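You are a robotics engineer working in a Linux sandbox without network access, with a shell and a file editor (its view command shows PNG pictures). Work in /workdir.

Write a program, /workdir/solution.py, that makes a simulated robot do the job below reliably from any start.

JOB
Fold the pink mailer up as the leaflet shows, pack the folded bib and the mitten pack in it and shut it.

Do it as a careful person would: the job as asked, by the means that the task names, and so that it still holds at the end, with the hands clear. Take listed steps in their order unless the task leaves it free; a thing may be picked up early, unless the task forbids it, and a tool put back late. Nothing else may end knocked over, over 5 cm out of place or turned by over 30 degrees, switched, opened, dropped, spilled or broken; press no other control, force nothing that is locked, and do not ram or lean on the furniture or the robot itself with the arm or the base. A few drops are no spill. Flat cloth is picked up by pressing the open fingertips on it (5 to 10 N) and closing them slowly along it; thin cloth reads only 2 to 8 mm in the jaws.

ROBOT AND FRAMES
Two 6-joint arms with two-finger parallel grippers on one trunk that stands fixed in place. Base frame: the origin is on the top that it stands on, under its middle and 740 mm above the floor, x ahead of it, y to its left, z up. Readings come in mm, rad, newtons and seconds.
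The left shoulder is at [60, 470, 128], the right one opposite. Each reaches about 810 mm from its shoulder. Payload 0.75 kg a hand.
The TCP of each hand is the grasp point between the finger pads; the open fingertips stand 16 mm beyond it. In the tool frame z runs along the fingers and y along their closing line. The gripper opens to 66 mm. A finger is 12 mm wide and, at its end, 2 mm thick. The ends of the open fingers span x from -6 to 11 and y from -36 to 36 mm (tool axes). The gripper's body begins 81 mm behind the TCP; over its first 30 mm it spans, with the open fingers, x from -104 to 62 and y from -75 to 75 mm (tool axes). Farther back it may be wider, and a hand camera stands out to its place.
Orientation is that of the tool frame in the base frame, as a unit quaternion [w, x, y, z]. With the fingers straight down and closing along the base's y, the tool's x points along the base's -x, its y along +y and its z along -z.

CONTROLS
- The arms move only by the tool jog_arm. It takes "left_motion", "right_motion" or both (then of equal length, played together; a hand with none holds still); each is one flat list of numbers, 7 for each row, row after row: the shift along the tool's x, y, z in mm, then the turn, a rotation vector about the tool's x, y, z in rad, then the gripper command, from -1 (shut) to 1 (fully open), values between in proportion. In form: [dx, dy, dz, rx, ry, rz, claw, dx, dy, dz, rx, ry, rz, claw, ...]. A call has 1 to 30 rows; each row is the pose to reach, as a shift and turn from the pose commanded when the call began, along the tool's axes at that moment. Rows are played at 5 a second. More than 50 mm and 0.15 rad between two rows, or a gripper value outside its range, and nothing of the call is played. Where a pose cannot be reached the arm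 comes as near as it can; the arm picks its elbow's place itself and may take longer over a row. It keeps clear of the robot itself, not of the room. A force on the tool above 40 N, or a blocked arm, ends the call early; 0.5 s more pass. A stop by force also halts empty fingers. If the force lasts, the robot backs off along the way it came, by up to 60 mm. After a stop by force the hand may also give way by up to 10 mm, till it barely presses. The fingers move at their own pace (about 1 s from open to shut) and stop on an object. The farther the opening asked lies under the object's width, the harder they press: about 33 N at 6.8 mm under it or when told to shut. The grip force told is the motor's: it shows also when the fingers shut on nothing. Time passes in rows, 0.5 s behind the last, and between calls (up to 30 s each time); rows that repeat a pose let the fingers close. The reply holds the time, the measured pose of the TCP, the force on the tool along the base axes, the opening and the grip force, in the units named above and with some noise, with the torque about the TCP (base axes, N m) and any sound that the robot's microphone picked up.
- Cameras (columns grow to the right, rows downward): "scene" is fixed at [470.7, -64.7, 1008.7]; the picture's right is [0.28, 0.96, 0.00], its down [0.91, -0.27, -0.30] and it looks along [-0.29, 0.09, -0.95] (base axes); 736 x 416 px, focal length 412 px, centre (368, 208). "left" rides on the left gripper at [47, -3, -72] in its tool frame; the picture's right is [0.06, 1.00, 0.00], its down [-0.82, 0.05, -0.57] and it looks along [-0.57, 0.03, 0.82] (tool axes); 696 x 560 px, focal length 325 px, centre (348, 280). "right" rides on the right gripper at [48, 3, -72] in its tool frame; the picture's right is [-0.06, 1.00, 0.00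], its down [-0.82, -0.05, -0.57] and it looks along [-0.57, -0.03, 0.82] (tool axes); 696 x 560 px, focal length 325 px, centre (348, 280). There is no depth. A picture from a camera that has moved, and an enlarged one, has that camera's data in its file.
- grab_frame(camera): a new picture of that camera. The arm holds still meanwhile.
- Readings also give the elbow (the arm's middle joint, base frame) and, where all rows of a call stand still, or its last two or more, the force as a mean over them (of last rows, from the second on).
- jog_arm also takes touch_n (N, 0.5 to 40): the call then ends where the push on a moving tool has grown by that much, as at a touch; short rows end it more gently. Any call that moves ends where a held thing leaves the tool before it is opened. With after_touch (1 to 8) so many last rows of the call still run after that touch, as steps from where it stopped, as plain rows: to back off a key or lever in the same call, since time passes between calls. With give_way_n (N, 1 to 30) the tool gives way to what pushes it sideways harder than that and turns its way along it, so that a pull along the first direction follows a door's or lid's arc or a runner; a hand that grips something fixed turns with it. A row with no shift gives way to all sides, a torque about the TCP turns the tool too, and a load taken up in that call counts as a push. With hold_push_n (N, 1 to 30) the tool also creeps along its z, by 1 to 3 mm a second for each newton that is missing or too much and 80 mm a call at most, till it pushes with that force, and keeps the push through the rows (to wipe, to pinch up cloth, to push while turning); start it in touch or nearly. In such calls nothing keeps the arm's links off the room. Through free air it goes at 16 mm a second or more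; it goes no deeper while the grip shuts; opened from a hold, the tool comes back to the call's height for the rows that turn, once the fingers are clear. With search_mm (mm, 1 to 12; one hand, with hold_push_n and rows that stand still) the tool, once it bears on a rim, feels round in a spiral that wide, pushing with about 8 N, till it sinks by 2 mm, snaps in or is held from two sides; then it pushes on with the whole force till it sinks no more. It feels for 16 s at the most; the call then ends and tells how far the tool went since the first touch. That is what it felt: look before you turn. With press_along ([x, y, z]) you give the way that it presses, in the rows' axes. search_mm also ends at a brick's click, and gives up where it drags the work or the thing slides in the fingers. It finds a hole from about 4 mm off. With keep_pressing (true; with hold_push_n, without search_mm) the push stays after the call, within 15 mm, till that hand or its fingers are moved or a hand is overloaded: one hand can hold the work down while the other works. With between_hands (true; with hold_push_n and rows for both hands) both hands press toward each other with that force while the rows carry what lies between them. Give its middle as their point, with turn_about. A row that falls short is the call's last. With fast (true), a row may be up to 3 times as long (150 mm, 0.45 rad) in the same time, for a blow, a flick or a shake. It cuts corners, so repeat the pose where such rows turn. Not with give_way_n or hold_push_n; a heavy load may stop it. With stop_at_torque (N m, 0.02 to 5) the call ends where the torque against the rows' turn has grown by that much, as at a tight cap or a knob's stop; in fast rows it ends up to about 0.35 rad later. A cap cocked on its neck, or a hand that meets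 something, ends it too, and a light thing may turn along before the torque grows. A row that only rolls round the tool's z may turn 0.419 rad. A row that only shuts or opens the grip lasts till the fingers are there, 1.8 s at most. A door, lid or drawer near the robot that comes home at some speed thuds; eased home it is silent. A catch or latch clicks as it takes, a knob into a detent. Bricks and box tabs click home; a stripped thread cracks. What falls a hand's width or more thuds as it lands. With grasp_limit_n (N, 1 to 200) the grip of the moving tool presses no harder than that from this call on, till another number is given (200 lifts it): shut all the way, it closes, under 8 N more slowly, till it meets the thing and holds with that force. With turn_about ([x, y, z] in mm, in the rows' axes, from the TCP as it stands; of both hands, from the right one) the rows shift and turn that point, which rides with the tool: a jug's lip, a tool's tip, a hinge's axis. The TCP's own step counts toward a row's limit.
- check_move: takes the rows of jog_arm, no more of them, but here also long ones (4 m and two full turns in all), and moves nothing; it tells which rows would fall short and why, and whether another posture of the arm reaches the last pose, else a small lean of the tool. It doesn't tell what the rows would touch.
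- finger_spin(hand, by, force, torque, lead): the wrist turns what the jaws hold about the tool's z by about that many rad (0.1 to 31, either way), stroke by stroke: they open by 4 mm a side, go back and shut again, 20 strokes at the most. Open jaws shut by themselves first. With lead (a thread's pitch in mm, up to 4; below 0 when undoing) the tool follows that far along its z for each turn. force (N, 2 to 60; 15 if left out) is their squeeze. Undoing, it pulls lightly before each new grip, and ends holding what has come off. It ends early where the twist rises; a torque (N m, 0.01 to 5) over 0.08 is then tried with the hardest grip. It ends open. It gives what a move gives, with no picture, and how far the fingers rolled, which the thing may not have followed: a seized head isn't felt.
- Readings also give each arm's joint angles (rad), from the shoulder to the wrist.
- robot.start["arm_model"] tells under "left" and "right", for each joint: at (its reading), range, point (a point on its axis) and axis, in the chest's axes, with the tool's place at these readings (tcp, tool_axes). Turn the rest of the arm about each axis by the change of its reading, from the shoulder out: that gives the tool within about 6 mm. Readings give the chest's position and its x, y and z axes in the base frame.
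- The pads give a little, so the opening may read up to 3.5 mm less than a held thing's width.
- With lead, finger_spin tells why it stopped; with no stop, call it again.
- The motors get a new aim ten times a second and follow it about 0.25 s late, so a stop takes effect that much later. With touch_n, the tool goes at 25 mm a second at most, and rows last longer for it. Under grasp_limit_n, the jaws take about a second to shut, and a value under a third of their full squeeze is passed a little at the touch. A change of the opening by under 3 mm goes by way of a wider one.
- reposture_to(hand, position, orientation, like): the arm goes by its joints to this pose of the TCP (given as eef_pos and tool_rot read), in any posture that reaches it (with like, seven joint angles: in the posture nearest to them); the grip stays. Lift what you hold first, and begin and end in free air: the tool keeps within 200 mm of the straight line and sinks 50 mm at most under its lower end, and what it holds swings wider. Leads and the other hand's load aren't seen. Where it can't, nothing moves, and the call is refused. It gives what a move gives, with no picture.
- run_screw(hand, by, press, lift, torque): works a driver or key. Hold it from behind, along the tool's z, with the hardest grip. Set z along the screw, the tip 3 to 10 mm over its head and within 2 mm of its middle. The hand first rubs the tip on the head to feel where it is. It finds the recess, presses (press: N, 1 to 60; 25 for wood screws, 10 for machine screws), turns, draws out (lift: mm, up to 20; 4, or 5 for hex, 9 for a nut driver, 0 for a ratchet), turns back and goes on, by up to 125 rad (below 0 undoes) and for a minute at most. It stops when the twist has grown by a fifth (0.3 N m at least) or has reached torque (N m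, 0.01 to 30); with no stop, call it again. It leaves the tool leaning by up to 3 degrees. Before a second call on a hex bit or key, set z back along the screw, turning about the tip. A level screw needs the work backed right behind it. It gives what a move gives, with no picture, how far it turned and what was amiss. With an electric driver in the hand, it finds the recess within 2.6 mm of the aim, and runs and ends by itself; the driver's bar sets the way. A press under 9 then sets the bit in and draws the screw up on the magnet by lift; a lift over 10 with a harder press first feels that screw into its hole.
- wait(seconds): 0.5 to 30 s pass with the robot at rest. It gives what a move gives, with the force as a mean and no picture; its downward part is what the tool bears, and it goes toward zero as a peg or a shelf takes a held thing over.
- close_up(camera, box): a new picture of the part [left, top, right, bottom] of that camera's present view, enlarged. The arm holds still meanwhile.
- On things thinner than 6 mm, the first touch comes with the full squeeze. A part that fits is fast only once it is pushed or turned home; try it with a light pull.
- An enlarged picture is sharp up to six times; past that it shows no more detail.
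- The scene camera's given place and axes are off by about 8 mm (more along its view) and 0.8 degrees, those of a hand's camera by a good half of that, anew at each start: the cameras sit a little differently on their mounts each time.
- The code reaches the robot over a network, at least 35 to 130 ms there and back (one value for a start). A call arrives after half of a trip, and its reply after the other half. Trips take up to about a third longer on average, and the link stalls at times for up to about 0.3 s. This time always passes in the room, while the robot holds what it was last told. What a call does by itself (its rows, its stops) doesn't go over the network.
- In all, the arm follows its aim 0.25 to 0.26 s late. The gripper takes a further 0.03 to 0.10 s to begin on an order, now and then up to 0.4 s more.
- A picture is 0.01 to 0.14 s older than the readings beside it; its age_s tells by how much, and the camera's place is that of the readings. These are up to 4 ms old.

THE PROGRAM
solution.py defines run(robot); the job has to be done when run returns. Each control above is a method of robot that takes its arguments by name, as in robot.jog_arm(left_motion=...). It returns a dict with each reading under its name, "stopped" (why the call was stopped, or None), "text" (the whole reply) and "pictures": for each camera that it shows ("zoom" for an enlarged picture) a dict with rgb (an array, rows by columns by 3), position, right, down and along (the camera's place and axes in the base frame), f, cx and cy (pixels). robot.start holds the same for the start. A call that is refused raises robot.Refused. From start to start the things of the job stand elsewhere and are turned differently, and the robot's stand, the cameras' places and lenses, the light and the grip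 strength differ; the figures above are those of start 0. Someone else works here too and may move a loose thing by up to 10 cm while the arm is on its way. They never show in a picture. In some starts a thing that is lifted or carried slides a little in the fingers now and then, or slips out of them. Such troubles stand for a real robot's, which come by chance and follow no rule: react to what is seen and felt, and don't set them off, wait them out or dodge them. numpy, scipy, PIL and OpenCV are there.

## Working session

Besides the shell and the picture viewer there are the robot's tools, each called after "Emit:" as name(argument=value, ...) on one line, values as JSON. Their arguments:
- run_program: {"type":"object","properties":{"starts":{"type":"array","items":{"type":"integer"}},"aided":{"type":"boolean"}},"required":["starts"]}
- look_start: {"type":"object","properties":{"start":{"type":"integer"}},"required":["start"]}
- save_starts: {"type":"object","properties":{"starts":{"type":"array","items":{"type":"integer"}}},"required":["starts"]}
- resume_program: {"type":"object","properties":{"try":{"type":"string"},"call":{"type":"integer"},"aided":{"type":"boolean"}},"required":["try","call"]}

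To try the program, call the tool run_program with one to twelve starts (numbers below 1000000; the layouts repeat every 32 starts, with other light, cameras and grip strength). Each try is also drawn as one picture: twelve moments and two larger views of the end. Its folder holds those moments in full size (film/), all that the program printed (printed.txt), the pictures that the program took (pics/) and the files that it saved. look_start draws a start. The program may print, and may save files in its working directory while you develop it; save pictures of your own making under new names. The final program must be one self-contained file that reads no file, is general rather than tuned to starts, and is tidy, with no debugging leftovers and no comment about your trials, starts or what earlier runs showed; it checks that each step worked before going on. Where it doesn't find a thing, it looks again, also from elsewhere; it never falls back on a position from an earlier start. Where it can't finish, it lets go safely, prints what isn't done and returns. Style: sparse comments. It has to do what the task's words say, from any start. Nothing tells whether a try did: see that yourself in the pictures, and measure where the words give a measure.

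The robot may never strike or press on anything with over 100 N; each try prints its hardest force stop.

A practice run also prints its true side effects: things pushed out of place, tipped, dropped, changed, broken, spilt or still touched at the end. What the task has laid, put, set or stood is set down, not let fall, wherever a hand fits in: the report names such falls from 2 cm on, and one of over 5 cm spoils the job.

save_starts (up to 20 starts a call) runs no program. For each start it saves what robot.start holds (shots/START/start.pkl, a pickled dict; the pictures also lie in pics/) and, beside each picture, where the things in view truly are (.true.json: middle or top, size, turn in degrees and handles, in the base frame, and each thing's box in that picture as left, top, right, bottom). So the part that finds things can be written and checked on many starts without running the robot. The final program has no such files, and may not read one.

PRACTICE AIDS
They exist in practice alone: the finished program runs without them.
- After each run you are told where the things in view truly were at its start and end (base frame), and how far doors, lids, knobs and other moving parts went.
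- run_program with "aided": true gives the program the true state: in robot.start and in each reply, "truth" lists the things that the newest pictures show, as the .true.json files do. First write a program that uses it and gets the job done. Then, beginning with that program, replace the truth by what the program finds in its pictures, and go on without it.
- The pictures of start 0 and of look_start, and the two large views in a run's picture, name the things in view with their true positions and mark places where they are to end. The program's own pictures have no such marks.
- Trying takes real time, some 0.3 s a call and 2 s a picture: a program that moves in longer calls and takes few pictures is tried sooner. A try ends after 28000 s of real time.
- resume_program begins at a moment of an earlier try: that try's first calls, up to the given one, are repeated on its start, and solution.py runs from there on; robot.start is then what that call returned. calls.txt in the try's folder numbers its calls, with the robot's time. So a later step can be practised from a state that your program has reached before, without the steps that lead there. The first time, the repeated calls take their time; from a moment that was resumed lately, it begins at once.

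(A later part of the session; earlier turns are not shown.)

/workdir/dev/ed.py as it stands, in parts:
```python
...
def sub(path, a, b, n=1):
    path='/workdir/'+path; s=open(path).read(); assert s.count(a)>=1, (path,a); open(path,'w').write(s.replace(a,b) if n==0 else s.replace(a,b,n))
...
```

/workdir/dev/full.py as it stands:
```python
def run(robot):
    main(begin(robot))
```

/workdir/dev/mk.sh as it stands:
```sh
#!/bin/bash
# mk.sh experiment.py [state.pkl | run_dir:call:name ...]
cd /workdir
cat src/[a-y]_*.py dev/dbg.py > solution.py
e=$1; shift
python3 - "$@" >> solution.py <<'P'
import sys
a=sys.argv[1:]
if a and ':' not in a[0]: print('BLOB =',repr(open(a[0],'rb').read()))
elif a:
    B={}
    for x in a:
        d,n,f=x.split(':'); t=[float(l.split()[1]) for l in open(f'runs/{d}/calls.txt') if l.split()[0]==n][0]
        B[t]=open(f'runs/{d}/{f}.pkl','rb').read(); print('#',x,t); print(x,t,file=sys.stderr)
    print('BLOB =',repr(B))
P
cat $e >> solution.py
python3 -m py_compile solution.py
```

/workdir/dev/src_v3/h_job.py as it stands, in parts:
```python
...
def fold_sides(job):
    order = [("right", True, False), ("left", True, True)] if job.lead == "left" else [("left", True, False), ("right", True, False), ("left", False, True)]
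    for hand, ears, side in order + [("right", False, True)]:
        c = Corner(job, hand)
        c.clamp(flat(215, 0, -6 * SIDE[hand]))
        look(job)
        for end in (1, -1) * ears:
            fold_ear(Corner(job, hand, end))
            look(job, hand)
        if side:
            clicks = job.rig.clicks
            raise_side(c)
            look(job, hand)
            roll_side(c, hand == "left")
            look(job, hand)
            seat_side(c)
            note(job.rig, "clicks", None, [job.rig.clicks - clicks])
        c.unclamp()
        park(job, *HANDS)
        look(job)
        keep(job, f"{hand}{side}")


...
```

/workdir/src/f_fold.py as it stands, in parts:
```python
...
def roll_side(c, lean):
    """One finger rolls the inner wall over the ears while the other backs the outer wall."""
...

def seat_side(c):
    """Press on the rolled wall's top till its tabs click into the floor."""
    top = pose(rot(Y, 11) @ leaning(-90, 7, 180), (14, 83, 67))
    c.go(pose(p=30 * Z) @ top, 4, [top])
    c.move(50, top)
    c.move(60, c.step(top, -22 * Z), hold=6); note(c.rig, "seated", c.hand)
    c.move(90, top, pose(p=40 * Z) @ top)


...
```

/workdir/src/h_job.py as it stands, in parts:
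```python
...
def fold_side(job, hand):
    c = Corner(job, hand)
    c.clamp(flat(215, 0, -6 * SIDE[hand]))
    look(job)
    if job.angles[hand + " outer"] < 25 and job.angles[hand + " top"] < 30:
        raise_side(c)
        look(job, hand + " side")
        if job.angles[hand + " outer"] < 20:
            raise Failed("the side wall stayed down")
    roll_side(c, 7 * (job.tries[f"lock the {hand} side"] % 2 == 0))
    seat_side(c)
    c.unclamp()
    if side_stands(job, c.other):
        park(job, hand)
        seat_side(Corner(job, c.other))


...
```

```bash
cd /workdir; python3 - <<'P'
import sys; sys.path.insert(0,'dev')
from ed import *
sub('src/f_fold.py','def seat_side(c):','def seat_side(c, x=14):')
sub('src/f_fold.py','(14, 83, 67))','(x, 83, 67))')
sub('src/h_job.py','''    roll_side(c, 7 * (job.tries[f"lock the {hand} side"] % 2 == 0))
    seat_side(c)
''','''    clicks = job.rig.clicks
    roll_side(c, 7 * (job.tries[f"lock the {hand} side"] % 2 == 0))
    for x in (14, 0, 30):
        seat_side(c, x)
        if job.rig.clicks >= clicks + 2:
            break
''')
P
dev/mk.sh dev/full.py
```

```text
(no output)
```

Emit:
run_program(starts=[64,66,67,73,75,76,83,86,88,89,91,92], aided=true)

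```text
start 64: the program ran to its end; ended at 1509 s after 579 calls; force stops 0; side effects: none; picture: runs/060_start64/film.png
truly, at the start (base frame, mm): pink mailer middle [220.0, 46.0, 2.0], turned 124.0 degrees; folded bib middle [203.0, -349.0, 9.0], turned 58.0 degrees; mitten pack middle [119.0, 347.0, 9.0], turned -138.0 degrees; pink mailer left inner wall middle [325.0, -111.0, 2.0], turned to 0.0 degrees (shut 90.0, open 0.0); pink mailer left wall top middle [306.0, -83.0, 2.0], turned to 0.0 degrees (shut 90.0, open 0.0); pink mailer left outer wall middle [286.0, -54.0, 2.0], turned to -0.0 degrees (shut 90.0, open 0.0); pink mailer left front ear middle [350.0, 2.0, 2.0], turned to -0.0 degrees (shut 90.0, open 0.0); pink mailer left back ear middle [210.0, -91.0, 2.0], turned to 0.0 degrees (shut 90.0, open 0.0); pink mailer front wall middle [290.0, 93.0, 2.0], turned to 0.0 degrees (shut 90.0, open 0.0); pink mailer right front ear middle [229.0, 183.0, 2.0], turned to -0.0 degrees (shut 90.0, open 0.0); pink mailer back wall middle [148.0, -2.0, 2.0], turned to -0.0 degrees (shut 90.0, open 0.0); pink mailer left lid wing middle [135.0, -132.0, 2.0], turned to 0.0 degrees (shut 90.0, open 0.0); pink mailer lid middle [79.0, -49.0, 2.0], turned to -0.0 degrees (shut 90.0, open 0.0); pink mailer right outer wall middle [153.0, 145.0, 2.0], turned to -0.0 degrees (shut 90.0, open 0.0); pink mailer right inner wall middle [114.0, 203.0, 2.0], turned to 0.0 degrees (shut 90.0, open 0.0); pink mailer right back ear middle [89.0, 89.0, 2.0], turned to 0.0 degrees (shut 90.0, open 0.0)
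truly, at the end (base frame, mm): pink mailer middle [243.0, 19.0, 2.0], turned 96.0 degrees; folded bib middle [233.0, 17.0, 12.0], turned 96.0 degrees; mitten pack middle [233.0, 19.0, 29.0], turned -83.0 degrees; pink mailer right wall top middle [233.0, 104.0, 65.0], turned to 87.6 degrees (shut 90.0, open 0.0); pink mailer right outer wall middle [233.0, 107.0, 33.0], turned to 89.6 degrees (shut 90.0, open 0.0); pink mailer right inner wall middle [233.0, 100.0, 34.0], turned to 91.8 degrees (shut 90.0, open 0.0); pink mailer right lid wing middle [233.0, 94.0, 39.0], turned to 93.5 degrees (shut 90.0, open 0.0); pink mailer left wall top middle [252.0, -66.0, 65.0], turned to 80.8 degrees (shut 90.0, open 0.0); pink mailer left outer wall middle [252.0, -69.0, 33.0], turned to 89.6 degrees (shut 90.0, open 0.0); pink mailer left inner wall middle [252.0, -62.0, 35.0], turned to 98.4 degrees (shut 90.0, open 0.0); pink mailer left back ear middle [223.0, -69.0, 31.0], turned to 89.5 degrees (shut 90.0, open 0.0); pink mailer left lid wing middle [250.0, -57.0, 39.0], turned to 92.8 degrees (shut 90.0, open 0.0); pink mailer lid middle [242.0, 19.0, 62.0], turned to 91.2 degrees (shut 90.0, open 0.0); pink mailer front wall middle [297.0, 25.0, 33.0], turned to 89.1 degrees (shut 90.0, open 0.0); pink mailer tuck flap middle [294.0, 25.0, 32.0], turned to 88.4 degrees (shut 90.0, open 0.0)
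truly, parts that move: pink mailer left inner wall turns from 90 (shut) to 0 (open) degrees: 0 at the start, -0.1 to 109.7 on the way, 98.4 at the end; pink mailer left wall top turns from 90 (shut) to 0 (open) degrees: 0 at the start, 0 to 81.1 on the way, 80.8 at the end; pink mailer left outer wall turns from 90 (shut) to 0 (open) degrees: -0 at the start, -0 to 90.5 on the way, 89.6 at the end; pink mailer left front ear turns from 90 (shut) to 0 (open) degrees: -0 at the start, -22.4 to 162 on the way, 89.5 at the end; pink mailer left back ear turns from 90 (shut) to 0 (open) degrees: 0 at the start, -31.9 to 159.8 on the way, 89.5 at the end; pink mailer front wall turns from 90 (shut) to 0 (open) degrees: 0 at the start, 0 to 146.4 on the way, 89.1 at the end; pink mailer right front ear turns from 90 (shut) to 0 (open) degrees: -0 at the start, -28.8 to 157.8 on the way, 89.6 at the end; pink mailer back wall turns from 90 (shut) to 0 (open) degrees: -0 at the start, -0.8 to 149.1 on the way, 91.2 at the end

start 66: the program ran to its end; ended at 1169 s after 431 calls; force stops 0; side effects: none; picture: runs/060_start66/film.png
truly, at the start (base frame, mm): pink mailer middle [265.0, 45.0, 2.0], turned 93.0 degrees; folded bib middle [202.0, -252.0, 9.0], turned 127.0 degrees; pink mailer inside top [261.0, 45.0, 3.0], turned 93.0 degrees; mitten pack middle [50.0, 242.0, 9.0], turned -55.0 degrees; pink mailer left front ear middle [355.0, -58.0, 2.0], turned to -0.0 degrees (shut 90.0, open 0.0); pink mailer left outer wall middle [272.0, -74.0, 2.0], turned to -0.0 degrees (shut 90.0, open 0.0); pink mailer left wall top middle [274.0, -109.0, 2.0], turned to 0.0 degrees (shut 90.0, open 0.0); pink mailer left inner wall middle [276.0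, -143.0, 2.0], turned to 0.0 degrees (shut 90.0, open 0.0); pink mailer front wall middle [350.0, 50.0, 2.0], turned to 0.0 degrees (shut 90.0, open 0.0); pink mailer right front ear middle [343.0, 159.0, 2.0], turned to -0.0 degrees (shut 90.0, open 0.0); pink mailer left back ear middle [187.0, -68.0, 2.0], turned to 0.0 degrees (shut 90.0, open 0.0); pink mailer right inner wall middle [255.0, 234.0, 2.0], turned to 0.0 degrees (shut 90.0, open 0.0); pink mailer right wall top middle [257.0, 200.0, 2.0], turned to 0.0 degrees (shut 90.0, open 0.0); pink mailer back wall middle [180.0, 40.0, 2.0], turned to -0.0 degrees (shut 90.0, open 0.0); pink mailer right outer wall middle [258.0, 165.0, 2.0], turned to -0.0 degrees (shut 90.0, open 0.0); pink mailer left lid wing middle [102.0, -64.0, 2.0], turned to 0.0 degrees (shut 90.0, open 0.0)
truly, at the end (base frame, mm): pink mailer middle [231.0, 26.0, 2.0], turned 99.0 degrees; folded bib middle [224.0, 19.0, 12.0], turned 97.0 degrees; mitten pack middle [223.0, 23.0, 29.0], turned -80.0 degrees; pink mailer right wall top middle [218.0, 110.0, 65.0], turned to 85.2 degrees (shut 90.0, open 0.0); pink mailer right front ear middle [249.0, 114.0, 32.0], turned to 89.9 degrees (shut 90.0, open 0.0); pink mailer right outer wall middle [218.0, 113.0, 33.0], turned to 89.6 degrees (shut 90.0, open 0.0); pink mailer right inner wall middle [219.0, 106.0, 34.0], turned to 94.1 degrees (shut 90.0, open 0.0); pink mailer right lid wing middle [219.0, 100.0, 39.0], turned to 93.9 degrees (shut 90.0, open 0.0); pink mailer left wall top middle [244.0, -59.0, 65.0], turned to 83.5 degrees (shut 90.0, open 0.0); pink mailer left outer wall middle [244.0, -62.0, 33.0], turned to 89.6 degrees (shut 90.0, open 0.0); pink mailer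 left front ear middle [274.0, -54.0, 32.0], turned to 89.5 degrees (shut 90.0, open 0.0); pink mailer left inner wall middle [243.0, -55.0, 34.0], turned to 95.8 degrees (shut 90.0, open 0.0); pink mailer left lid wing middle [241.0, -50.0, 39.0], turned to 93.0 degrees (shut 90.0, open 0.0); pink mailer lid middle [231.0, 25.0, 62.0], turned to 91.3 degrees (shut 90.0, open 0.0); pink mailer front wall middle [285.0, 34.0, 33.0], turned to 89.1 degrees (shut 90.0, open 0.0); pink mailer tuck flap middle [282.0, 33.0, 32.0], turned to 88.3 degrees (shut 90.0, open 0.0)
truly, parts that move: pink mailer left front ear turns from 90 (shut) to 0 (open) degrees: -0 at the start, -19.9 to 161.4 on the way, 89.5 at the end; pink mailer left outer wall turns from 90 (shut) to 0 (open) degrees: -0 at the start, -0 to 90.5 on the way, 89.6 at the end; pink mailer left wall top turns from 90 (shut) to 0 (open) degrees: 0 at the start, 0 to 83.8 on the way, 83.5 at the end; pink mailer left inner wall turns from 90 (shut) to 0 (open) degrees: 0 at the start, 0 to 108.6 on the way, 95.8 at the end; pink mailer front wall turns from 90 (shut) to 0 (open) degrees: 0 at the start, -1.4 to 145.5 on the way, 89.1 at the end; pink mailer right front ear turns from 90 (shut) to 0 (open) degrees: -0 at the start, -28.2 to 161.2 on the way, 89.9 at the end; pink mailer left back ear turns from 90 (shut) to 0 (open) degrees: 0 at the start, -33.1 to 159 on the way, 89.5 at the end; pink mailer right inner wall turns from 90 (shut) to 0 (open) degrees: 0 at the start, 0 to 103.8 on the way, 94.1 at the end

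start 67: the program ran to its end; ended at 1341 s after 515 calls; force stops 0; side effects: none; picture: runs/060_start67/film.png
truly, at the start (base frame, mm): pink mailer middle [238.0, 10.0, 2.0], turned 94.0 degrees; folded bib middle [68.0, -264.0, 9.0], turned -169.0 degrees; pink mailer inside top [234.0, 9.0, 3.0], turned 94.0 degrees; mitten pack middle [58.0, 320.0, 9.0], turned 35.0 degrees; pink mailer left front ear middle [330.0, -92.0, 2.0], turned to -0.0 degrees (shut 90.0, open 0.0); pink mailer left outer wall middle [247.0, -110.0, 2.0], turned to -0.0 degrees (shut 90.0, open 0.0); pink mailer left wall top middle [250.0, -145.0, 2.0], turned to 0.0 degrees (shut 90.0, open 0.0); pink mailer left inner wall middle [252.0, -179.0, 2.0], turned to 0.0 degrees (shut 90.0, open 0.0); pink mailer right front ear middle [313.0, 125.0, 2.0], turned to -0.0 degrees (shut 90.0, open 0.0); pink mailer front wall middle [323.0, 16.0, 2.0], turned to 0.0 degrees (shut 90.0, open 0.0); pink mailer right outer wall middle [229.0, 129.0, 2.0], turned to -0.0 degrees (shut 90.0, open 0.0); pink mailer right wall top middle [226.0, 164.0, 2.0], turned to 0.0 degrees (shut 90.0, open 0.0); pink mailer right inner wall middle [223.0, 198.0, 2.0], turned to 0.0 degrees (shut 90.0, open 0.0); pink mailer left back ear middle [162.0, -105.0, 2.0], turned to 0.0 degrees (shut 90.0, open 0.0); pink mailer right back ear middle [146.0, 112.0, 2.0], turned to 0.0 degrees (shut 90.0, open 0.0); pink mailer back wall middle [152.0, 3.0, 2.0], turned to -0.0 degrees (shut 90.0, open 0.0)
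truly, at the end (base frame, mm): pink mailer middle [223.0, 17.0, 2.0], turned 97.0 degrees; folded bib middle [211.0, 14.0, 12.0], turned -85.0 degrees; mitten pack middle [212.0, 16.0, 29.0], turned 97.0 degrees; pink mailer right wall top middle [213.0, 102.0, 65.0], turned to 86.0 degrees (shut 90.0, open 0.0); pink mailer right front ear middle [244.0, 105.0, 32.0], turned to 89.5 degrees (shut 90.0, open 0.0); pink mailer right outer wall middle [213.0, 105.0, 33.0], turned to 89.6 degrees (shut 90.0, open 0.0); pink mailer right inner wall middle [214.0, 98.0, 34.0], turned to 93.3 degrees (shut 90.0, open 0.0); pink mailer right lid wing middle [213.0, 92.0, 39.0], turned to 93.7 degrees (shut 90.0, open 0.0); pink mailer left wall top middle [233.0, -68.0, 65.0], turned to 83.1 degrees (shut 90.0, open 0.0); pink mailer left outer wall middle [233.0, -71.0, 33.0], turned to 89.6 degrees (shut 90.0, open 0.0); pink mailer left front ear middle [263.0, -64.0, 32.0], turned to 89.5 degrees (shut 90.0, open 0.0); pink mailer left inner wall middle [232.0, -64.0, 34.0], turned to 96.2 degrees (shut 90.0, open 0.0); pink mailer left lid wing middle [230.0, -57.0, 39.0], turned to 97.7 degrees (shut 90.0, open 0.0); pink mailer lid middle [223.0, 17.0, 62.0], turned to 91.3 degrees (shut 90.0, open 0.0); pink mailer front wall middle [277.0, 23.0, 33.0], turned to 89.1 degrees (shut 90.0, open 0.0); pink mailer tuck flap middle [274.0, 23.0, 32.0], turned to 88.3 degrees (shut 90.0, open 0.0)
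truly, parts that move: pink mailer left front ear turns from 90 (shut) to 0 (open) degrees: -0 at the start, -20.4 to 159.3 on the way, 89.5 at the end; pink mailer left outer wall turns from 90 (shut) to 0 (open) degrees: -0 at the start, -0 to 90.4 on the way, 89.6 at the end; pink mailer left wall top turns from 90 (shut) to 0 (open) degrees: 0 at the start, -0.1 to 83.4 on the way, 83.1 at the end; pink mailer left inner wall turns from 90 (shut) to 0 (open) degrees: 0 at the start, -0.2 to 109.3 on the way, 96.2 at the end; pink mailer right front ear turns from 90 (shut) to 0 (open) degrees: -0 at the start, -27.6 to 161.8 on the way, 89.5 at the end; pink mailer front wall turns from 90 (shut) to 0 (open) degrees: 0 at the start, 0 to 145.7 on the way, 89.1 at the end; pink mailer right outer wall turns from 90 (shut) to 0 (open) degrees: -0 at the start, -0 to 90.4 on the way, 89.6 at the end; pink mailer right wall top turns from 90 (shut) to 0 (open) degrees: 0 at the start, 0 to 86.3 on the way, 86 at the end

start 73: the program ran to its end; ended at 1223 s after 455 calls; force stops 1, the hardest at 40 N; side effects: none; picture: runs/060_start73/film.png
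truly, at the start (base frame, mm): pink mailer middle [191.0, -3.0, 2.0], turned 114.0 degrees; folded bib middle [156.0, -333.0, 9.0], turned -127.0 degrees; pink mailer inside top [188.0, -5.0, 3.0], turned 114.0 degrees; pink mailer left inner wall middle [267.0, -176.0, 2.0], turned to 0.0 degrees (shut 90.0, open 0.0); pink mailer left wall top middle [253.0, -145.0, 2.0], turned to 0.0 degrees (shut 90.0, open 0.0); pink mailer left front ear middle [312.0, -69.0, 2.0], turned to -0.0 degrees (shut 90.0, open 0.0); pink mailer left outer wall middle [239.0, -113.0, 2.0], turned to -0.0 degrees (shut 90.0, open 0.0); pink mailer left back ear middle [158.0, -136.0, 2.0], turned to 0.0 degrees (shut 90.0, open 0.0); pink mailer right front ear middle [225.0, 130.0, 2.0], turned to -0.0 degrees (shut 90.0, open 0.0); pink mailer front wall middle [269.0, 31.0, 2.0], turned to 0.0 degrees (shut 90.0, open 0.0); pink mailer back wall middle [113.0, -37.0, 2.0], turned to -0.0 degrees (shut 90.0, open 0.0); pink mailer right outer wall middle [143.0, 107.0, 2.0], turned to -0.0 degrees (shut 90.0, open 0.0); pink mailer left lid wing middle [76.0, -163.0, 2.0], turned to 0.0 degrees (shut 90.0, open 0.0); pink mailer right wall top middle [129.0, 139.0, 2.0], turned to 0.0 degrees (shut 90.0, open 0.0); pink mailer right inner wall middle [115.0, 170.0, 2.0], turned to 0.0 degrees (shut 90.0, open 0.0); pink mailer lid middle [36.0, -71.0, 2.0], turned to -0.0 degrees (shut 90.0, open 0.0)
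truly, at the end (base frame, mm): pink mailer middle [231.0, 24.0, 2.0], turned 97.0 degrees; folded bib middle [221.0, 22.0, 12.0], turned -83.0 degrees; mitten pack middle [224.0, 27.0, 29.0], turned 98.0 degrees; pink mailer right wall top middle [220.0, 109.0, 65.0], turned to 85.2 degrees (shut 90.0, open 0.0); pink mailer right front ear middle [251.0, 113.0, 32.0], turned to 89.5 degrees (shut 90.0, open 0.0); pink mailer right outer wall middle [220.0, 112.0, 33.0], turned to 89.6 degrees (shut 90.0, open 0.0); pink mailer right inner wall middle [221.0, 105.0, 34.0], turned to 94.1 degrees (shut 90.0, open 0.0); pink mailer right lid wing middle [221.0, 100.0, 39.0], turned to 92.1 degrees (shut 90.0, open 0.0); pink mailer left wall top middle [242.0, -60.0, 65.0], turned to 83.1 degrees (shut 90.0, open 0.0); pink mailer left outer wall middle [243.0, -63.0, 33.0], turned to 89.6 degrees (shut 90.0, open 0.0); pink mailer left front ear middle [272.0, -56.0, 32.0], turned to 89.5 degrees (shut 90.0, open 0.0); pink mailer left inner wall middle [242.0, -56.0, 34.0], turned to 96.2 degrees (shut 90.0, open 0.0); pink mailer left lid wing middle [240.0, -51.0, 39.0], turned to 92.3 degrees (shut 90.0, open 0.0); pink mailer lid middle [231.0, 24.0, 62.0], turned to 91.1 degrees (shut 90.0, open 0.0); pink mailer front wall middle [285.0, 31.0, 33.0], turned to 89.1 degrees (shut 90.0, open 0.0); pink mailer tuck flap middle [282.0, 31.0, 32.0], turned to 88.5 degrees (shut 90.0, open 0.0)
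truly, parts that move: pink mailer left inner wall turns from 90 (shut) to 0 (open) degrees: 0 at the start, 0 to 109.5 on the way, 96.2 at the end; pink mailer left wall top turns from 90 (shut) to 0 (open) degrees: 0 at the start, 0 to 83.5 on the way, 83.1 at the end; pink mailer left front ear turns from 90 (shut) to 0 (open) degrees: -0 at the start, -23.9 to 160.5 on the way, 89.5 at the end; pink mailer left outer wall turns from 90 (shut) to 0 (open) degrees: -0 at the start, -0 to 90.4 on the way, 89.6 at the end; pink mailer left back ear turns from 90 (shut) to 0 (open) degrees: 0 at the start, -32.1 to 161.8 on the way, 89.5 at the end; pink mailer right front ear turns from 90 (shut) to 0 (open) degrees: -0 at the start, -29.6 to 162.7 on the way, 89.5 at the end; pink mailer front wall turns from 90 (shut) to 0 (open) degrees: 0 at the start, -0.1 to 147 on the way, 89.1 at the end; pink mailer back wall turns from 90 (shut) to 0 (open) degrees: -0 at the start, -1.4 to 149.1 on the way, 91.2 at the end

start 75: the program ran to its end; ended at 1184 s after 433 calls; force stops 0; side effects: none; picture: runs/060_start75/film.png
truly, at the start (base frame, mm): pink mailer middle [176.0, -59.0, 2.0], turned 114.0 degrees; folded bib middle [170.0, -341.0, 9.0], turned -89.0 degrees; pink mailer inside top [172.0, -61.0, 3.0], turned 114.0 degrees; mitten pack middle [227.0, 347.0, 9.0], turned 75.0 degrees; pink mailer front wall middle [254.0, -25.0, 2.0], turned to 0.0 degrees (shut 90.0, open 0.0); pink mailer left inner wall middle [252.0, -232.0, 2.0], turned to 0.0 degrees (shut 90.0, open 0.0); pink mailer right front ear middle [209.0, 74.0, 2.0], turned to -0.0 degrees (shut 90.0, open 0.0); pink mailer left wall top middle [238.0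, -201.0, 2.0], turned to 0.0 degrees (shut 90.0, open 0.0); pink mailer left front ear middle [296.0, -125.0, 2.0], turned to -0.0 degrees (shut 90.0, open 0.0); pink mailer left outer wall middle [224.0, -169.0, 2.0], turned to -0.0 degrees (shut 90.0, open 0.0); pink mailer right outer wall middle [127.0, 51.0, 2.0], turned to -0.0 degrees (shut 90.0, open 0.0); pink mailer right wall top middle [113.0, 83.0, 2.0], turned to 0.0 degrees (shut 90.0, open 0.0); pink mailer right inner wall middle [99.0, 114.0, 2.0], turned to 0.0 degrees (shut 90.0, open 0.0); pink mailer left back ear middle [142.0, -193.0, 2.0], turned to 0.0 degrees (shut 90.0, open 0.0); pink mailer back wall middle [97.0, -94.0, 2.0], turned to -0.0 degrees (shut 90.0, open 0.0); pink mailer right back ear middle [55.0, 7.0, 2.0], turned to 0.0 degrees (shut 90.0, open 0.0)
truly, at the end (base frame, mm): pink mailer middle [238.0, 26.0, 2.0], turned 97.0 degrees; folded bib middle [229.0, 23.0, 12.0], turned -84.0 degrees; mitten pack middle [229.0, 27.0, 29.0], turned 97.0 degrees; pink mailer right wall top middle [227.0, 110.0, 65.0], turned to 84.8 degrees (shut 90.0, open 0.0); pink mailer right front ear middle [258.0, 114.0, 32.0], turned to 89.8 degrees (shut 90.0, open 0.0); pink mailer right outer wall middle [227.0, 114.0, 33.0], turned to 89.6 degrees (shut 90.0, open 0.0); pink mailer right inner wall middle [228.0, 106.0, 34.0], turned to 94.5 degrees (shut 90.0, open 0.0); pink mailer right lid wing middle [227.0, 101.0, 39.0], turned to 93.6 degrees (shut 90.0, open 0.0); pink mailer left wall top middle [248.0, -59.0, 65.0], turned to 83.7 degrees (shut 90.0, open 0.0); pink mailer left outer wall middle [249.0, -62.0, 33.0], turned to 89.6 degrees (shut 90.0, open 0.0); pink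 mailer left front ear middle [279.0, -55.0, 32.0], turned to 89.5 degrees (shut 90.0, open 0.0); pink mailer left inner wall middle [248.0, -55.0, 34.0], turned to 95.6 degrees (shut 90.0, open 0.0); pink mailer left lid wing middle [246.0, -49.0, 39.0], turned to 93.4 degrees (shut 90.0, open 0.0); pink mailer lid middle [238.0, 26.0, 62.0], turned to 91.2 degrees (shut 90.0, open 0.0); pink mailer front wall middle [292.0, 32.0, 33.0], turned to 89.1 degrees (shut 90.0, open 0.0); pink mailer tuck flap middle [289.0, 32.0, 32.0], turned to 88.4 degrees (shut 90.0, open 0.0)
truly, parts that move: pink mailer front wall turns from 90 (shut) to 0 (open) degrees: 0 at the start, 0 to 147.3 on the way, 89.1 at the end; pink mailer left inner wall turns from 90 (shut) to 0 (open) degrees: 0 at the start, -0.2 to 109.2 on the way, 95.6 at the end; pink mailer right front ear turns from 90 (shut) to 0 (open) degrees: -0 at the start, -30.8 to 159.4 on the way, 89.8 at the end; pink mailer left wall top turns from 90 (shut) to 0 (open) degrees: 0 at the start, 0 to 84 on the way, 83.7 at the end; pink mailer left front ear turns from 90 (shut) to 0 (open) degrees: -0 at the start, -24.7 to 162.3 on the way, 89.5 at the end; pink mailer left outer wall turns from 90 (shut) to 0 (open) degrees: -0 at the start, -0 to 90 on the way, 89.6 at the end; pink mailer right outer wall turns from 90 (shut) to 0 (open) degrees: -0 at the start, -0 to 90.4 on the way, 89.6 at the end; pink mailer right wall top turns from 90 (shut) to 0 (open) degrees: 0 at the start, 0 to 85.6 on the way, 84.8 at the end

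start 76: the program ran to its end; ended at 1189 s after 438 calls; force stops 0; side effects: none; picture: runs/060_start76/film.png
truly, at the start (base frame, mm): pink mailer middle [159.0, -60.0, 2.0], turned 93.0 degrees; folded bib middle [27.0, -299.0, 9.0], turned -50.0 degrees; pink mailer inside top [155.0, -60.0, 3.0], turned 93.0 degrees; mitten pack middle [84.0, 269.0, 9.0], turned 18.0 degrees; pink mailer right front ear middle [237.0, 53.0, 2.0], turned to -0.0 degrees (shut 90.0, open 0.0); pink mailer front wall middle [244.0, -56.0, 2.0], turned to 0.0 degrees (shut 90.0, open 0.0); pink mailer right outer wall middle [153.0, 60.0, 2.0], turned to -0.0 degrees (shut 90.0, open 0.0); pink mailer right wall top middle [151.0, 94.0, 2.0], turned to 0.0 degrees (shut 90.0, open 0.0); pink mailer left front ear middle [249.0, -164.0, 2.0], turned to -0.0 degrees (shut 90.0, open 0.0); pink mailer right inner wall middle [149.0, 129.0, 2.0], turned to 0.0 degrees (shut 90.0, open 0.0); pink mailer right back ear middle [69.0, 44.0, 2.0], turned to 0.0 degrees (shut 90.0, open 0.0); pink mailer left outer wall middle [166.0, -180.0, 2.0], turned to -0.0 degrees (shut 90.0, open 0.0); pink mailer back wall middle [74.0, -65.0, 2.0], turned to -0.0 degrees (shut 90.0, open 0.0); pink mailer left inner wall middle [169.0, -249.0, 2.0], turned to 0.0 degrees (shut 90.0, open 0.0); pink mailer left wall top middle [167.0, -215.0, 2.0], turned to 0.0 degrees (shut 90.0, open 0.0); pink mailer left back ear middle [81.0, -173.0, 2.0], turned to 0.0 degrees (shut 90.0, open 0.0)
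truly, at the end (base frame, mm): pink mailer middle [238.0, 23.0, 2.0], turned 97.0 degrees; folded bib middle [228.0, 19.0, 12.0], turned -84.0 degrees; mitten pack middle [227.0, 24.0, 29.0], turned 97.0 degrees; pink mailer right wall top middle [228.0, 107.0, 65.0], turned to 84.7 degrees (shut 90.0, open 0.0); pink mailer right front ear middle [258.0, 111.0, 32.0], turned to 89.5 degrees (shut 90.0, open 0.0); pink mailer right outer wall middle [227.0, 111.0, 33.0], turned to 89.6 degrees (shut 90.0, open 0.0); pink mailer right inner wall middle [228.0, 104.0, 34.0], turned to 94.6 degrees (shut 90.0, open 0.0); pink mailer right lid wing middle [228.0, 97.0, 39.0], turned to 95.6 degrees (shut 90.0, open 0.0); pink mailer left wall top middle [247.0, -62.0, 65.0], turned to 83.9 degrees (shut 90.0, open 0.0); pink mailer left outer wall middle [248.0, -65.0, 33.0], turned to 89.6 degrees (shut 90.0, open 0.0); pink mailer left front ear middle [278.0, -58.0, 32.0], turned to 89.5 degrees (shut 90.0, open 0.0); pink mailer left inner wall middle [247.0, -58.0, 34.0], turned to 95.5 degrees (shut 90.0, open 0.0); pink mailer left lid wing middle [245.0, -53.0, 39.0], turned to 93.6 degrees (shut 90.0, open 0.0); pink mailer lid middle [237.0, 23.0, 62.0], turned to 91.2 degrees (shut 90.0, open 0.0); pink mailer front wall middle [292.0, 29.0, 33.0], turned to 89.1 degrees (shut 90.0, open 0.0); pink mailer tuck flap middle [289.0, 29.0, 32.0], turned to 88.4 degrees (shut 90.0, open 0.0)
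truly, parts that move: pink mailer right front ear turns from 90 (shut) to 0 (open) degrees: -0 at the start, -24.7 to 159.8 on the way, 89.5 at the end; pink mailer front wall turns from 90 (shut) to 0 (open) degrees: 0 at the start, -0.1 to 147.3 on the way, 89.1 at the end; pink mailer right outer wall turns from 90 (shut) to 0 (open) degrees: -0 at the start, -0 to 90.5 on the way, 89.6 at the end; pink mailer right wall top turns from 90 (shut) to 0 (open) degrees: 0 at the start, 0 to 85 on the way, 84.7 at the end; pink mailer left front ear turns from 90 (shut) to 0 (open) degrees: -0 at the start, -30 to 160.8 on the way, 89.5 at the end; pink mailer right inner wall turns from 90 (shut) to 0 (open) degrees: 0 at the start, -0.1 to 106.1 on the way, 94.6 at the end; pink mailer right back ear turns from 90 (shut) to 0 (open) degrees: 0 at the start, -31.7 to 161.2 on the way, 89.5 at the end; pink mailer left outer wall turns from 90 (shut) to 0 (open) degrees: -0 at the start, -0 to 90.5 on the way, 89.6 at the end

start 83: the program ran to its end; ended at 1165 s after 436 calls; force stops 0; side effects: none; picture: runs/060_start83/film.png
truly, at the start (base frame, mm): pink mailer middle [188.0, 11.0, 2.0], turned 107.0 degrees; folded bib middle [144.0, -290.0, 9.0], turned 169.0 degrees; pink mailer inside top [185.0, 9.0, 3.0], turned 107.0 degrees; mitten pack middle [25.0, 254.0, 9.0], turned -87.0 degrees; pink mailer front wall middle [270.0, 35.0, 2.0], turned to 0.0 degrees (shut 90.0, open 0.0); pink mailer right front ear middle [238.0, 139.0, 2.0], turned to -0.0 degrees (shut 90.0, open 0.0); pink mailer left front ear middle [300.0, -69.0, 2.0], turned to -0.0 degrees (shut 90.0, open 0.0); pink mailer left inner wall middle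 [243.0, -171.0, 2.0], turned to 0.0 degrees (shut 90.0, open 0.0); pink mailer left wall top middle [233.0, -138.0, 2.0], turned to 0.0 degrees (shut 90.0, open 0.0); pink mailer left outer wall middle [223.0, -104.0, 2.0], turned to -0.0 degrees (shut 90.0, open 0.0); pink mailer right outer wall middle [154.0, 126.0, 2.0], turned to -0.0 degrees (shut 90.0, open 0.0); pink mailer right wall top middle [144.0, 159.0, 2.0], turned to 0.0 degrees (shut 90.0, open 0.0); pink mailer right inner wall middle [134.0, 192.0, 2.0], turned to 0.0 degrees (shut 90.0, open 0.0); pink mailer left back ear middle [139.0, -118.0, 2.0], turned to 0.0 degrees (shut 90.0, open 0.0); pink mailer back wall middle [106.0, -14.0, 2.0], turned to -0.0 degrees (shut 90.0, open 0.0); pink mailer right back ear middle [77.0, 91.0, 2.0], turned to 0.0 degrees (shut 90.0, open 0.0)
truly, at the end (base frame, mm): pink mailer middle [232.0, 19.0, 2.0], turned 97.0 degrees; folded bib middle [222.0, 16.0, 12.0], turned -85.0 degrees; mitten pack middle [222.0, 18.0, 29.0], turned -83.0 degrees; pink mailer right wall top middle [222.0, 103.0, 65.0], turned to 87.0 degrees (shut 90.0, open 0.0); pink mailer right front ear middle [252.0, 107.0, 32.0], turned to 89.6 degrees (shut 90.0, open 0.0); pink mailer right outer wall middle [222.0, 107.0, 33.0], turned to 89.6 degrees (shut 90.0, open 0.0); pink mailer right inner wall middle [222.0, 100.0, 34.0], turned to 92.3 degrees (shut 90.0, open 0.0); pink mailer right lid wing middle [222.0, 94.0, 39.0], turned to 93.3 degrees (shut 90.0, open 0.0); pink mailer left wall top middle [242.0, -66.0, 65.0], turned to 82.8 degrees (shut 90.0, open 0.0); pink mailer left outer wall middle [242.0, -69.0, 33.0], turned to 89.6 degrees (shut 90.0, open 0.0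); pink mailer left front ear middle [272.0, -62.0, 32.0], turned to 89.5 degrees (shut 90.0, open 0.0); pink mailer left inner wall middle [241.0, -62.0, 34.0], turned to 96.5 degrees (shut 90.0, open 0.0); pink mailer left lid wing middle [239.0, -57.0, 39.0], turned to 92.6 degrees (shut 90.0, open 0.0); pink mailer lid middle [232.0, 19.0, 62.0], turned to 91.0 degrees (shut 90.0, open 0.0); pink mailer front wall middle [286.0, 25.0, 33.0], turned to 89.1 degrees (shut 90.0, open 0.0); pink mailer tuck flap middle [283.0, 25.0, 32.0], turned to 88.6 degrees (shut 90.0, open 0.0)
truly, parts that move: pink mailer front wall turns from 90 (shut) to 0 (open) degrees: 0 at the start, 0 to 146.8 on the way, 89.1 at the end; pink mailer right front ear turns from 90 (shut) to 0 (open) degrees: -0 at the start, -29.1 to 159.4 on the way, 89.6 at the end; pink mailer left front ear turns from 90 (shut) to 0 (open) degrees: -0 at the start, -23.4 to 159.1 on the way, 89.5 at the end; pink mailer left inner wall turns from 90 (shut) to 0 (open) degrees: 0 at the start, -0.1 to 109.9 on the way, 96.5 at the end; pink mailer left wall top turns from 90 (shut) to 0 (open) degrees: 0 at the start, -0.1 to 83.1 on the way, 82.8 at the end; pink mailer left outer wall turns from 90 (shut) to 0 (open) degrees: -0 at the start, -0.1 to 90.4 on the way, 89.6 at the end; pink mailer right outer wall turns from 90 (shut) to 0 (open) degrees: -0 at the start, -0 to 90.4 on the way, 89.6 at the end; pink mailer right wall top turns from 90 (shut) to 0 (open) degrees: 0 at the start, 0 to 87.5 on the way, 87 at the end

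start 86: the program ran to its end; ended at 1184 s after 432 calls; force stops 0; side effects: none; picture: runs/060_start86/film.png
truly, at the start (base frame, mm): pink mailer middle [198.0, -5.0, 2.0], turned 76.0 degrees; folded bib middle [156.0, -318.0, 9.0], turned 104.0 degrees; pink mailer inside top [194.0, -4.0, 3.0], turned 76.0 degrees; mitten pack middle [189.0, 279.0, 9.0], turned 45.0 degrees; pink mailer right front ear middle [306.0, 80.0, 2.0], turned to -0.0 degrees (shut 90.0, open 0.0); pink mailer right inner wall middle [245.0, 179.0, 2.0], turned to 0.0 degrees (shut 90.0, open 0.0); pink mailer right outer wall middle [228.0, 112.0, 2.0], turned to -0.0 degrees (shut 90.0, open 0.0); pink mailer left front ear middle [253.0, -131.0, 2.0], turned to -0.0 degrees (shut 90.0, open 0.0); pink mailer front wall middle [281.0, -26.0, 2.0], turned to 0.0 degrees (shut 90.0, open 0.0); pink mailer left outer wall middle [169.0, -121.0, 2.0], turned to -0.0 degrees (shut 90.0, open 0.0); pink mailer left wall top middle [160.0, -155.0, 2.0], turned to 0.0 degrees (shut 90.0, open 0.0); pink mailer left inner wall middle [152.0, -188.0, 2.0], turned to 0.0 degrees (shut 90.0, open 0.0); pink mailer right back ear middle [143.0, 121.0, 2.0], turned to 0.0 degrees (shut 90.0, open 0.0); pink mailer left back ear middle [90.0, -89.0, 2.0], turned to 0.0 degrees (shut 90.0, open 0.0); pink mailer back wall middle [115.0, 16.0, 2.0], turned to -0.0 degrees (shut 90.0, open 0.0); pink mailer right lid wing middle [58.0, 134.0, 2.0], turned to 0.0 degrees (shut 90.0, open 0.0)
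truly, at the end (base frame, mm): pink mailer middle [227.0, 25.0, 2.0], turned 98.0 degrees; folded bib middle [219.0, 22.0, 12.0], turned 98.0 degrees; mitten pack middle [217.0, 25.0, 29.0], turned 98.0 degrees; pink mailer right wall top middle [216.0, 110.0, 65.0], turned to 85.7 degrees (shut 90.0, open 0.0); pink mailer right front ear middle [246.0, 114.0, 32.0], turned to 89.5 degrees (shut 90.0, open 0.0); pink mailer right outer wall middle [216.0, 113.0, 33.0], turned to 89.6 degrees (shut 90.0, open 0.0); pink mailer right inner wall middle [216.0, 106.0, 34.0], turned to 93.7 degrees (shut 90.0, open 0.0); pink mailer right lid wing middle [216.0, 101.0, 39.0], turned to 92.7 degrees (shut 90.0, open 0.0); pink mailer left wall top middle [239.0, -59.0, 65.0], turned to 83.3 degrees (shut 90.0, open 0.0); pink mailer left outer wall middle [239.0, -62.0, 33.0], turned to 89.6 degrees (shut 90.0, open 0.0); pink mailer left inner wall middle [238.0, -55.0, 34.0], turned to 96.0 degrees (shut 90.0, open 0.0); pink mailer left lid wing middle [236.0, -50.0, 39.0], turned to 93.3 degrees (shut 90.0, open 0.0); pink mailer lid middle [227.0, 25.0, 62.0], turned to 91.2 degrees (shut 90.0, open 0.0); pink mailer front wall middle [281.0, 33.0, 33.0], turned to 89.1 degrees (shut 90.0, open 0.0); pink mailer tuck flap middle [278.0, 32.0, 32.0], turned to 88.4 degrees (shut 90.0, open 0.0)
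truly, parts that move: pink mailer right front ear turns from 90 (shut) to 0 (open) degrees: -0 at the start, -24.5 to 162.3 on the way, 89.5 at the end; pink mailer right inner wall turns from 90 (shut) to 0 (open) degrees: 0 at the start, 0 to 104 on the way, 93.7 at the end; pink mailer right outer wall turns from 90 (shut) to 0 (open) degrees: -0 at the start, -0 to 90.4 on the way, 89.6 at the end; pink mailer left front ear turns from 90 (shut) to 0 (open) degrees: -0 at the start, -29.9 to 160.4 on the way, 89.5 at the end; pink mailer front wall turns from 90 (shut) to 0 (open) degrees: 0 at the start, 0 to 147.2 on the way, 89.1 at the end; pink mailer left outer wall turns from 90 (shut) to 0 (open) degrees: -0 at the start, -0 to 90.5 on the way, 89.6 at the end; pink mailer left wall top turns from 90 (shut) to 0 (open) degrees: 0 at the start, 0 to 83.6 on the way, 83.3 at the end; pink mailer left inner wall turns from 90 (shut) to 0 (open) degrees: 0 at the start, 0 to 109.1 on the way, 96 at the end

start 88: the program ran to its end; ended at 277 s after 158 calls; force stops 0; side effects: none; picture: runs/060_start88/film.png
truly, at the start (base frame, mm): pink mailer middle [247.0, -23.0, 2.0], turned 128.0 degrees; folded bib middle [23.0, -298.0, 9.0], turned -166.0 degrees; pink mailer inside top [243.0, -26.0, 3.0], turned 128.0 degrees; mitten pack middle [237.0, 209.0, 9.0], turned -78.0 degrees; pink mailer front wall middle [314.0, 29.0, 2.0], turned to 0.0 degrees (shut 90.0, open 0.0); pink mailer left front ear middle [380.0, -57.0, 2.0], turned to -0.0 degrees (shut 90.0, open 0.0); pink mailer right front ear middle [246.0, 114.0, 2.0], turned to -0.0 degrees (shut 90.0, open 0.0); pink mailer left outer wall middle [320.0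, -118.0, 2.0], turned to -0.0 degrees (shut 90.0, open 0.0); pink mailer right outer wall middle [173.0, 72.0, 2.0], turned to -0.0 degrees (shut 90.0, open 0.0); pink mailer left wall top middle [342.0, -145.0, 2.0], turned to 0.0 degrees (shut 90.0, open 0.0); pink mailer right wall top middle [151.0, 99.0, 2.0], turned to 0.0 degrees (shut 90.0, open 0.0); pink mailer back wall middle [179.0, -76.0, 2.0], turned to -0.0 degrees (shut 90.0, open 0.0); pink mailer left inner wall middle [363.0, -172.0, 2.0], turned to 0.0 degrees (shut 90.0, open 0.0); pink mailer left back ear middle [247.0, -161.0, 2.0], turned to 0.0 degrees (shut 90.0, open 0.0); pink mailer right inner wall middle [130.0, 126.0, 2.0], turned to 0.0 degrees (shut 90.0, open 0.0); pink mailer right back ear middle [113.0, 11.0, 2.0], turned to 0.0 degrees (shut 90.0, open 0.0)
truly, at the end (base frame, mm): pink mailer middle [247.0, -23.0, 2.0], turned 128.0 degrees; folded bib middle [-76.0, -299.0, 9.0], turned -168.0 degrees; pink mailer inside top [243.0, -26.0, 3.0], turned 128.0 degrees; mitten pack middle [237.0, 209.0, 9.0], turned -78.0 degrees; pink mailer left lid wing middle [174.0, -206.0, 2.0], turned to 0.0 degrees (shut 90.0, open 0.0); pink mailer left inner wall middle [363.0, -172.0, 2.0], turned to 0.0 degrees (shut 90.0, open 0.0); pink mailer left back ear middle [247.0, -161.0, 2.0], turned to 0.0 degrees (shut 90.0, open 0.0); pink mailer left wall top middle [342.0, -145.0, 2.0], turned to 0.0 degrees (shut 90.0, open 0.0); pink mailer left outer wall middle [320.0, -118.0, 2.0], turned to -0.0 degrees (shut 90.0, open 0.0); pink mailer right front ear middle [246.0, 114.0, 2.0], turned to -0.0 degrees (shut 90.0, open 0.0); pink mailer right inner wall middle [130.0,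 126.0, 2.0], turned to 0.0 degrees (shut 90.0, open 0.0); pink mailer lid middle [113.0, -127.0, 2.0], turned to -0.0 degrees (shut 90.0, open 0.0); pink mailer tuck flap middle [50.0, -177.0, 2.0], turned to -0.0 degrees (shut 90.0, open 0.0); pink mailer right wall top middle [151.0, 99.0, 2.0], turned to 0.0 degrees (shut 90.0, open 0.0); pink mailer back wall middle [179.0, -76.0, 2.0], turned to -0.0 degrees (shut 90.0, open 0.0); pink mailer right outer wall middle [173.0, 72.0, 2.0], turned to -0.0 degrees (shut 90.0, open 0.0)
truly, parts that move: pink mailer front wall turns from 90 (shut) to 0 (open) degrees: 0 at the start, 0 to 0 on the way, 0 at the end; pink mailer left front ear turns from 90 (shut) to 0 (open) degrees: -0 at the start, -0 to -0 on the way, -0 at the end; pink mailer right front ear turns from 90 (shut) to 0 (open) degrees: -0 at the start, -0 to -0 on the way, -0 at the end; pink mailer left outer wall turns from 90 (shut) to 0 (open) degrees: -0 at the start, -0 to -0 on the way, -0 at the end; pink mailer right outer wall turns from 90 (shut) to 0 (open) degrees: -0 at the start, -0 to -0 on the way, -0 at the end; pink mailer left wall top turns from 90 (shut) to 0 (open) degrees: 0 at the start, 0 to 0 on the way, 0 at the end; pink mailer right wall top turns from 90 (shut) to 0 (open) degrees: 0 at the start, 0 to 0 on the way, 0 at the end; pink mailer back wall turns from 90 (shut) to 0 (open) degrees: -0 at the start, -0 to -0 on the way, -0 at the end

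start 89: the program ran to its end; ended at 1210 s after 465 calls; force stops 0; side effects: none; picture: runs/060_start89/film.png
truly, at the start (base frame, mm): pink mailer middle [213.0, 44.0, 2.0], turned 59.0 degrees; folded bib middle [118.0, -285.0, 9.0], turned -178.0 degrees; pink mailer inside top [209.0, 47.0, 3.0], turned 59.0 degrees; mitten pack middle [285.0, 393.0, 9.0], turned 161.0 degrees; pink mailer front wall middle [286.0, 1.0, 2.0], turned to 0.0 degrees (shut 90.0, open 0.0); pink mailer right front ear middle [340.0, 95.0, 2.0], turned to -0.0 degrees (shut 90.0, open 0.0); pink mailer left front ear middle [230.0, -92.0, 2.0], turned to -0.0 degrees (shut 90.0, open 0.0); pink mailer right inner wall middle [309.0, 207.0, 2.0], turned to 0.0 degrees (shut 90.0, open 0.0); pink mailer right wall top middle [291.0, 178.0, 2.0], turned to 0.0 degrees (shut 90.0, open 0.0); pink mailer right outer wall middle [274.0, 148.0, 2.0], turned to -0.0 degrees (shut 90.0, open 0.0); pink mailer left outer wall middle [152.0, -59.0, 2.0], turned to -0.0 degrees (shut 90.0, open 0.0); pink mailer right back ear middle [195.0, 181.0, 2.0], turned to 0.0 degrees (shut 90.0, open 0.0); pink mailer left wall top middle [134.0, -89.0, 2.0], turned to 0.0 degrees (shut 90.0, open 0.0); pink mailer back wall middle [139.0, 88.0, 2.0], turned to -0.0 degrees (shut 90.0, open 0.0); pink mailer left inner wall middle [116.0, -118.0, 2.0], turned to 0.0 degrees (shut 90.0, open 0.0); pink mailer right lid wing middle [117.0, 217.0, 2.0], turned to 0.0 degrees (shut 90.0, open 0.0)
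truly, at the end (base frame, mm): pink mailer middle [229.0, 22.0, 2.0], turned 96.0 degrees; folded bib middle [220.0, 19.0, 12.0], turned -84.0 degrees; mitten pack middle [218.0, 20.0, 29.0], turned 96.0 degrees; pink mailer right wall top middle [220.0, 107.0, 65.0], turned to 85.4 degrees (shut 90.0, open 0.0); pink mailer right outer wall middle [220.0, 110.0, 33.0], turned to 89.6 degrees (shut 90.0, open 0.0); pink mailer right inner wall middle [220.0, 103.0, 34.0], turned to 94.0 degrees (shut 90.0, open 0.0); pink mailer right lid wing middle [220.0, 97.0, 39.0], turned to 92.8 degrees (shut 90.0, open 0.0); pink mailer left wall top middle [238.0, -63.0, 65.0], turned to 82.9 degrees (shut 90.0, open 0.0); pink mailer left outer wall middle [238.0, -66.0, 33.0], turned to 89.6 degrees (shut 90.0, open 0.0); pink mailer left front ear middle [268.0, -60.0, 32.0], turned to 89.5 degrees (shut 90.0, open 0.0); pink mailer left inner wall middle [237.0, -59.0, 34.0], turned to 96.4 degrees (shut 90.0, open 0.0); pink mailer left lid wing middle [236.0, -54.0, 39.0], turned to 93.1 degrees (shut 90.0, open 0.0); pink mailer lid middle [229.0, 22.0, 62.0], turned to 91.2 degrees (shut 90.0, open 0.0); pink mailer front wall middle [283.0, 28.0, 33.0], turned to 89.1 degrees (shut 90.0, open 0.0); pink mailer tuck flap middle [280.0, 27.0, 32.0], turned to 88.4 degrees (shut 90.0, open 0.0)
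truly, parts that move: pink mailer front wall turns from 90 (shut) to 0 (open) degrees: 0 at the start, -0.2 to 147.3 on the way, 89.1 at the end; pink mailer right front ear turns from 90 (shut) to 0 (open) degrees: -0 at the start, -24.9 to 158.2 on the way, 89.8 at the end; pink mailer left front ear turns from 90 (shut) to 0 (open) degrees: -0 at the start, -30.6 to 157.9 on the way, 89.5 at the end; pink mailer right inner wall turns from 90 (shut) to 0 (open) degrees: 0 at the start, -0.1 to 109.4 on the way, 94 at the end; pink mailer right wall top turns from 90 (shut) to 0 (open) degrees: 0 at the start, 0 to 85.8 on the way, 85.4 at the end; pink mailer right outer wall turns from 90 (shut) to 0 (open) degrees: -0 at the start, -0 to 90.4 on the way, 89.6 at the end; pink mailer left outer wall turns from 90 (shut) to 0 (open) degrees: -0 at the start, -0 to 90.4 on the way, 89.6 at the end; pink mailer right back ear turns from 90 (shut) to 0 (open) degrees: 0 at the start, -32.1 to 161.6 on the way, 89.9 at the end

start 91: the program ran to its end; ended at 1264 s after 474 calls; force stops 0; side effects: none; picture: runs/060_start91/film.png
truly, at the start (base frame, mm): pink mailer middle [214.0, -49.0, 2.0], turned 85.0 degrees; folded bib middle [210.0, -365.0, 9.0], turned -110.0 degrees; pink mailer inside top [210.0, -48.0, 3.0], turned 85.0 degrees; pink mailer right front ear middle [308.0, 52.0, 2.0], turned to -0.0 degrees (shut 90.0, open 0.0); pink mailer right wall top middle [229.0, 105.0, 2.0], turned to 0.0 degrees (shut 90.0, open 0.0); pink mailer right outer wall middle [226.0, 71.0, 2.0], turned to -0.0 degrees (shut 90.0, open 0.0); pink mailer left front ear middle [288.0, -165.0, 2.0], turned to -0.0 degrees (shut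 90.0, open 0.0); pink mailer right inner wall middle [232.0, 140.0, 2.0], turned to 0.0 degrees (shut 90.0, open 0.0); pink mailer front wall middle [299.0, -57.0, 2.0], turned to 0.0 degrees (shut 90.0, open 0.0); pink mailer left outer wall middle [203.0, -168.0, 2.0], turned to -0.0 degrees (shut 90.0, open 0.0); pink mailer left wall top middle [200.0, -203.0, 2.0], turned to 0.0 degrees (shut 90.0, open 0.0); pink mailer left inner wall middle [197.0, -237.0, 2.0], turned to 0.0 degrees (shut 90.0, open 0.0); pink mailer right back ear middle [141.0, 67.0, 2.0], turned to 0.0 degrees (shut 90.0, open 0.0); pink mailer left back ear middle [120.0, -149.0, 2.0], turned to 0.0 degrees (shut 90.0, open 0.0); pink mailer back wall middle [129.0, -41.0, 2.0], turned to -0.0 degrees (shut 90.0, open 0.0); pink mailer right lid wing middle [55.0, 67.0, 2.0], turned to 0.0 degrees (shut 90.0, open 0.0)
truly, at the end (base frame, mm): pink mailer middle [237.0, 23.0, 2.0], turned 97.0 degrees; folded bib middle [227.0, 20.0, 12.0], turned -84.0 degrees; mitten pack middle [227.0, 23.0, 29.0], turned 96.0 degrees; pink mailer right wall top middle [227.0, 108.0, 65.0], turned to 84.6 degrees (shut 90.0, open 0.0); pink mailer right front ear middle [257.0, 111.0, 32.0], turned to 89.6 degrees (shut 90.0, open 0.0); pink mailer right outer wall middle [226.0, 111.0, 33.0], turned to 89.6 degrees (shut 90.0, open 0.0); pink mailer right inner wall middle [227.0, 104.0, 34.0], turned to 94.7 degrees (shut 90.0, open 0.0); pink mailer right lid wing middle [227.0, 98.0, 39.0], turned to 95.0 degrees (shut 90.0, open 0.0); pink mailer left wall top middle [247.0, -61.0, 65.0], turned to 83.0 degrees (shut 90.0, open 0.0); pink mailer left outer wall middle [248.0, -65.0, 33.0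], turned to 89.6 degrees (shut 90.0, open 0.0); pink mailer left front ear middle [278.0, -58.0, 32.0], turned to 89.5 degrees (shut 90.0, open 0.0); pink mailer left inner wall middle [247.0, -58.0, 34.0], turned to 96.3 degrees (shut 90.0, open 0.0); pink mailer left lid wing middle [245.0, -52.0, 39.0], turned to 92.7 degrees (shut 90.0, open 0.0); pink mailer lid middle [237.0, 23.0, 62.0], turned to 91.3 degrees (shut 90.0, open 0.0); pink mailer front wall middle [291.0, 30.0, 33.0], turned to 89.1 degrees (shut 90.0, open 0.0); pink mailer tuck flap middle [288.0, 29.0, 32.0], turned to 88.3 degrees (shut 90.0, open 0.0)
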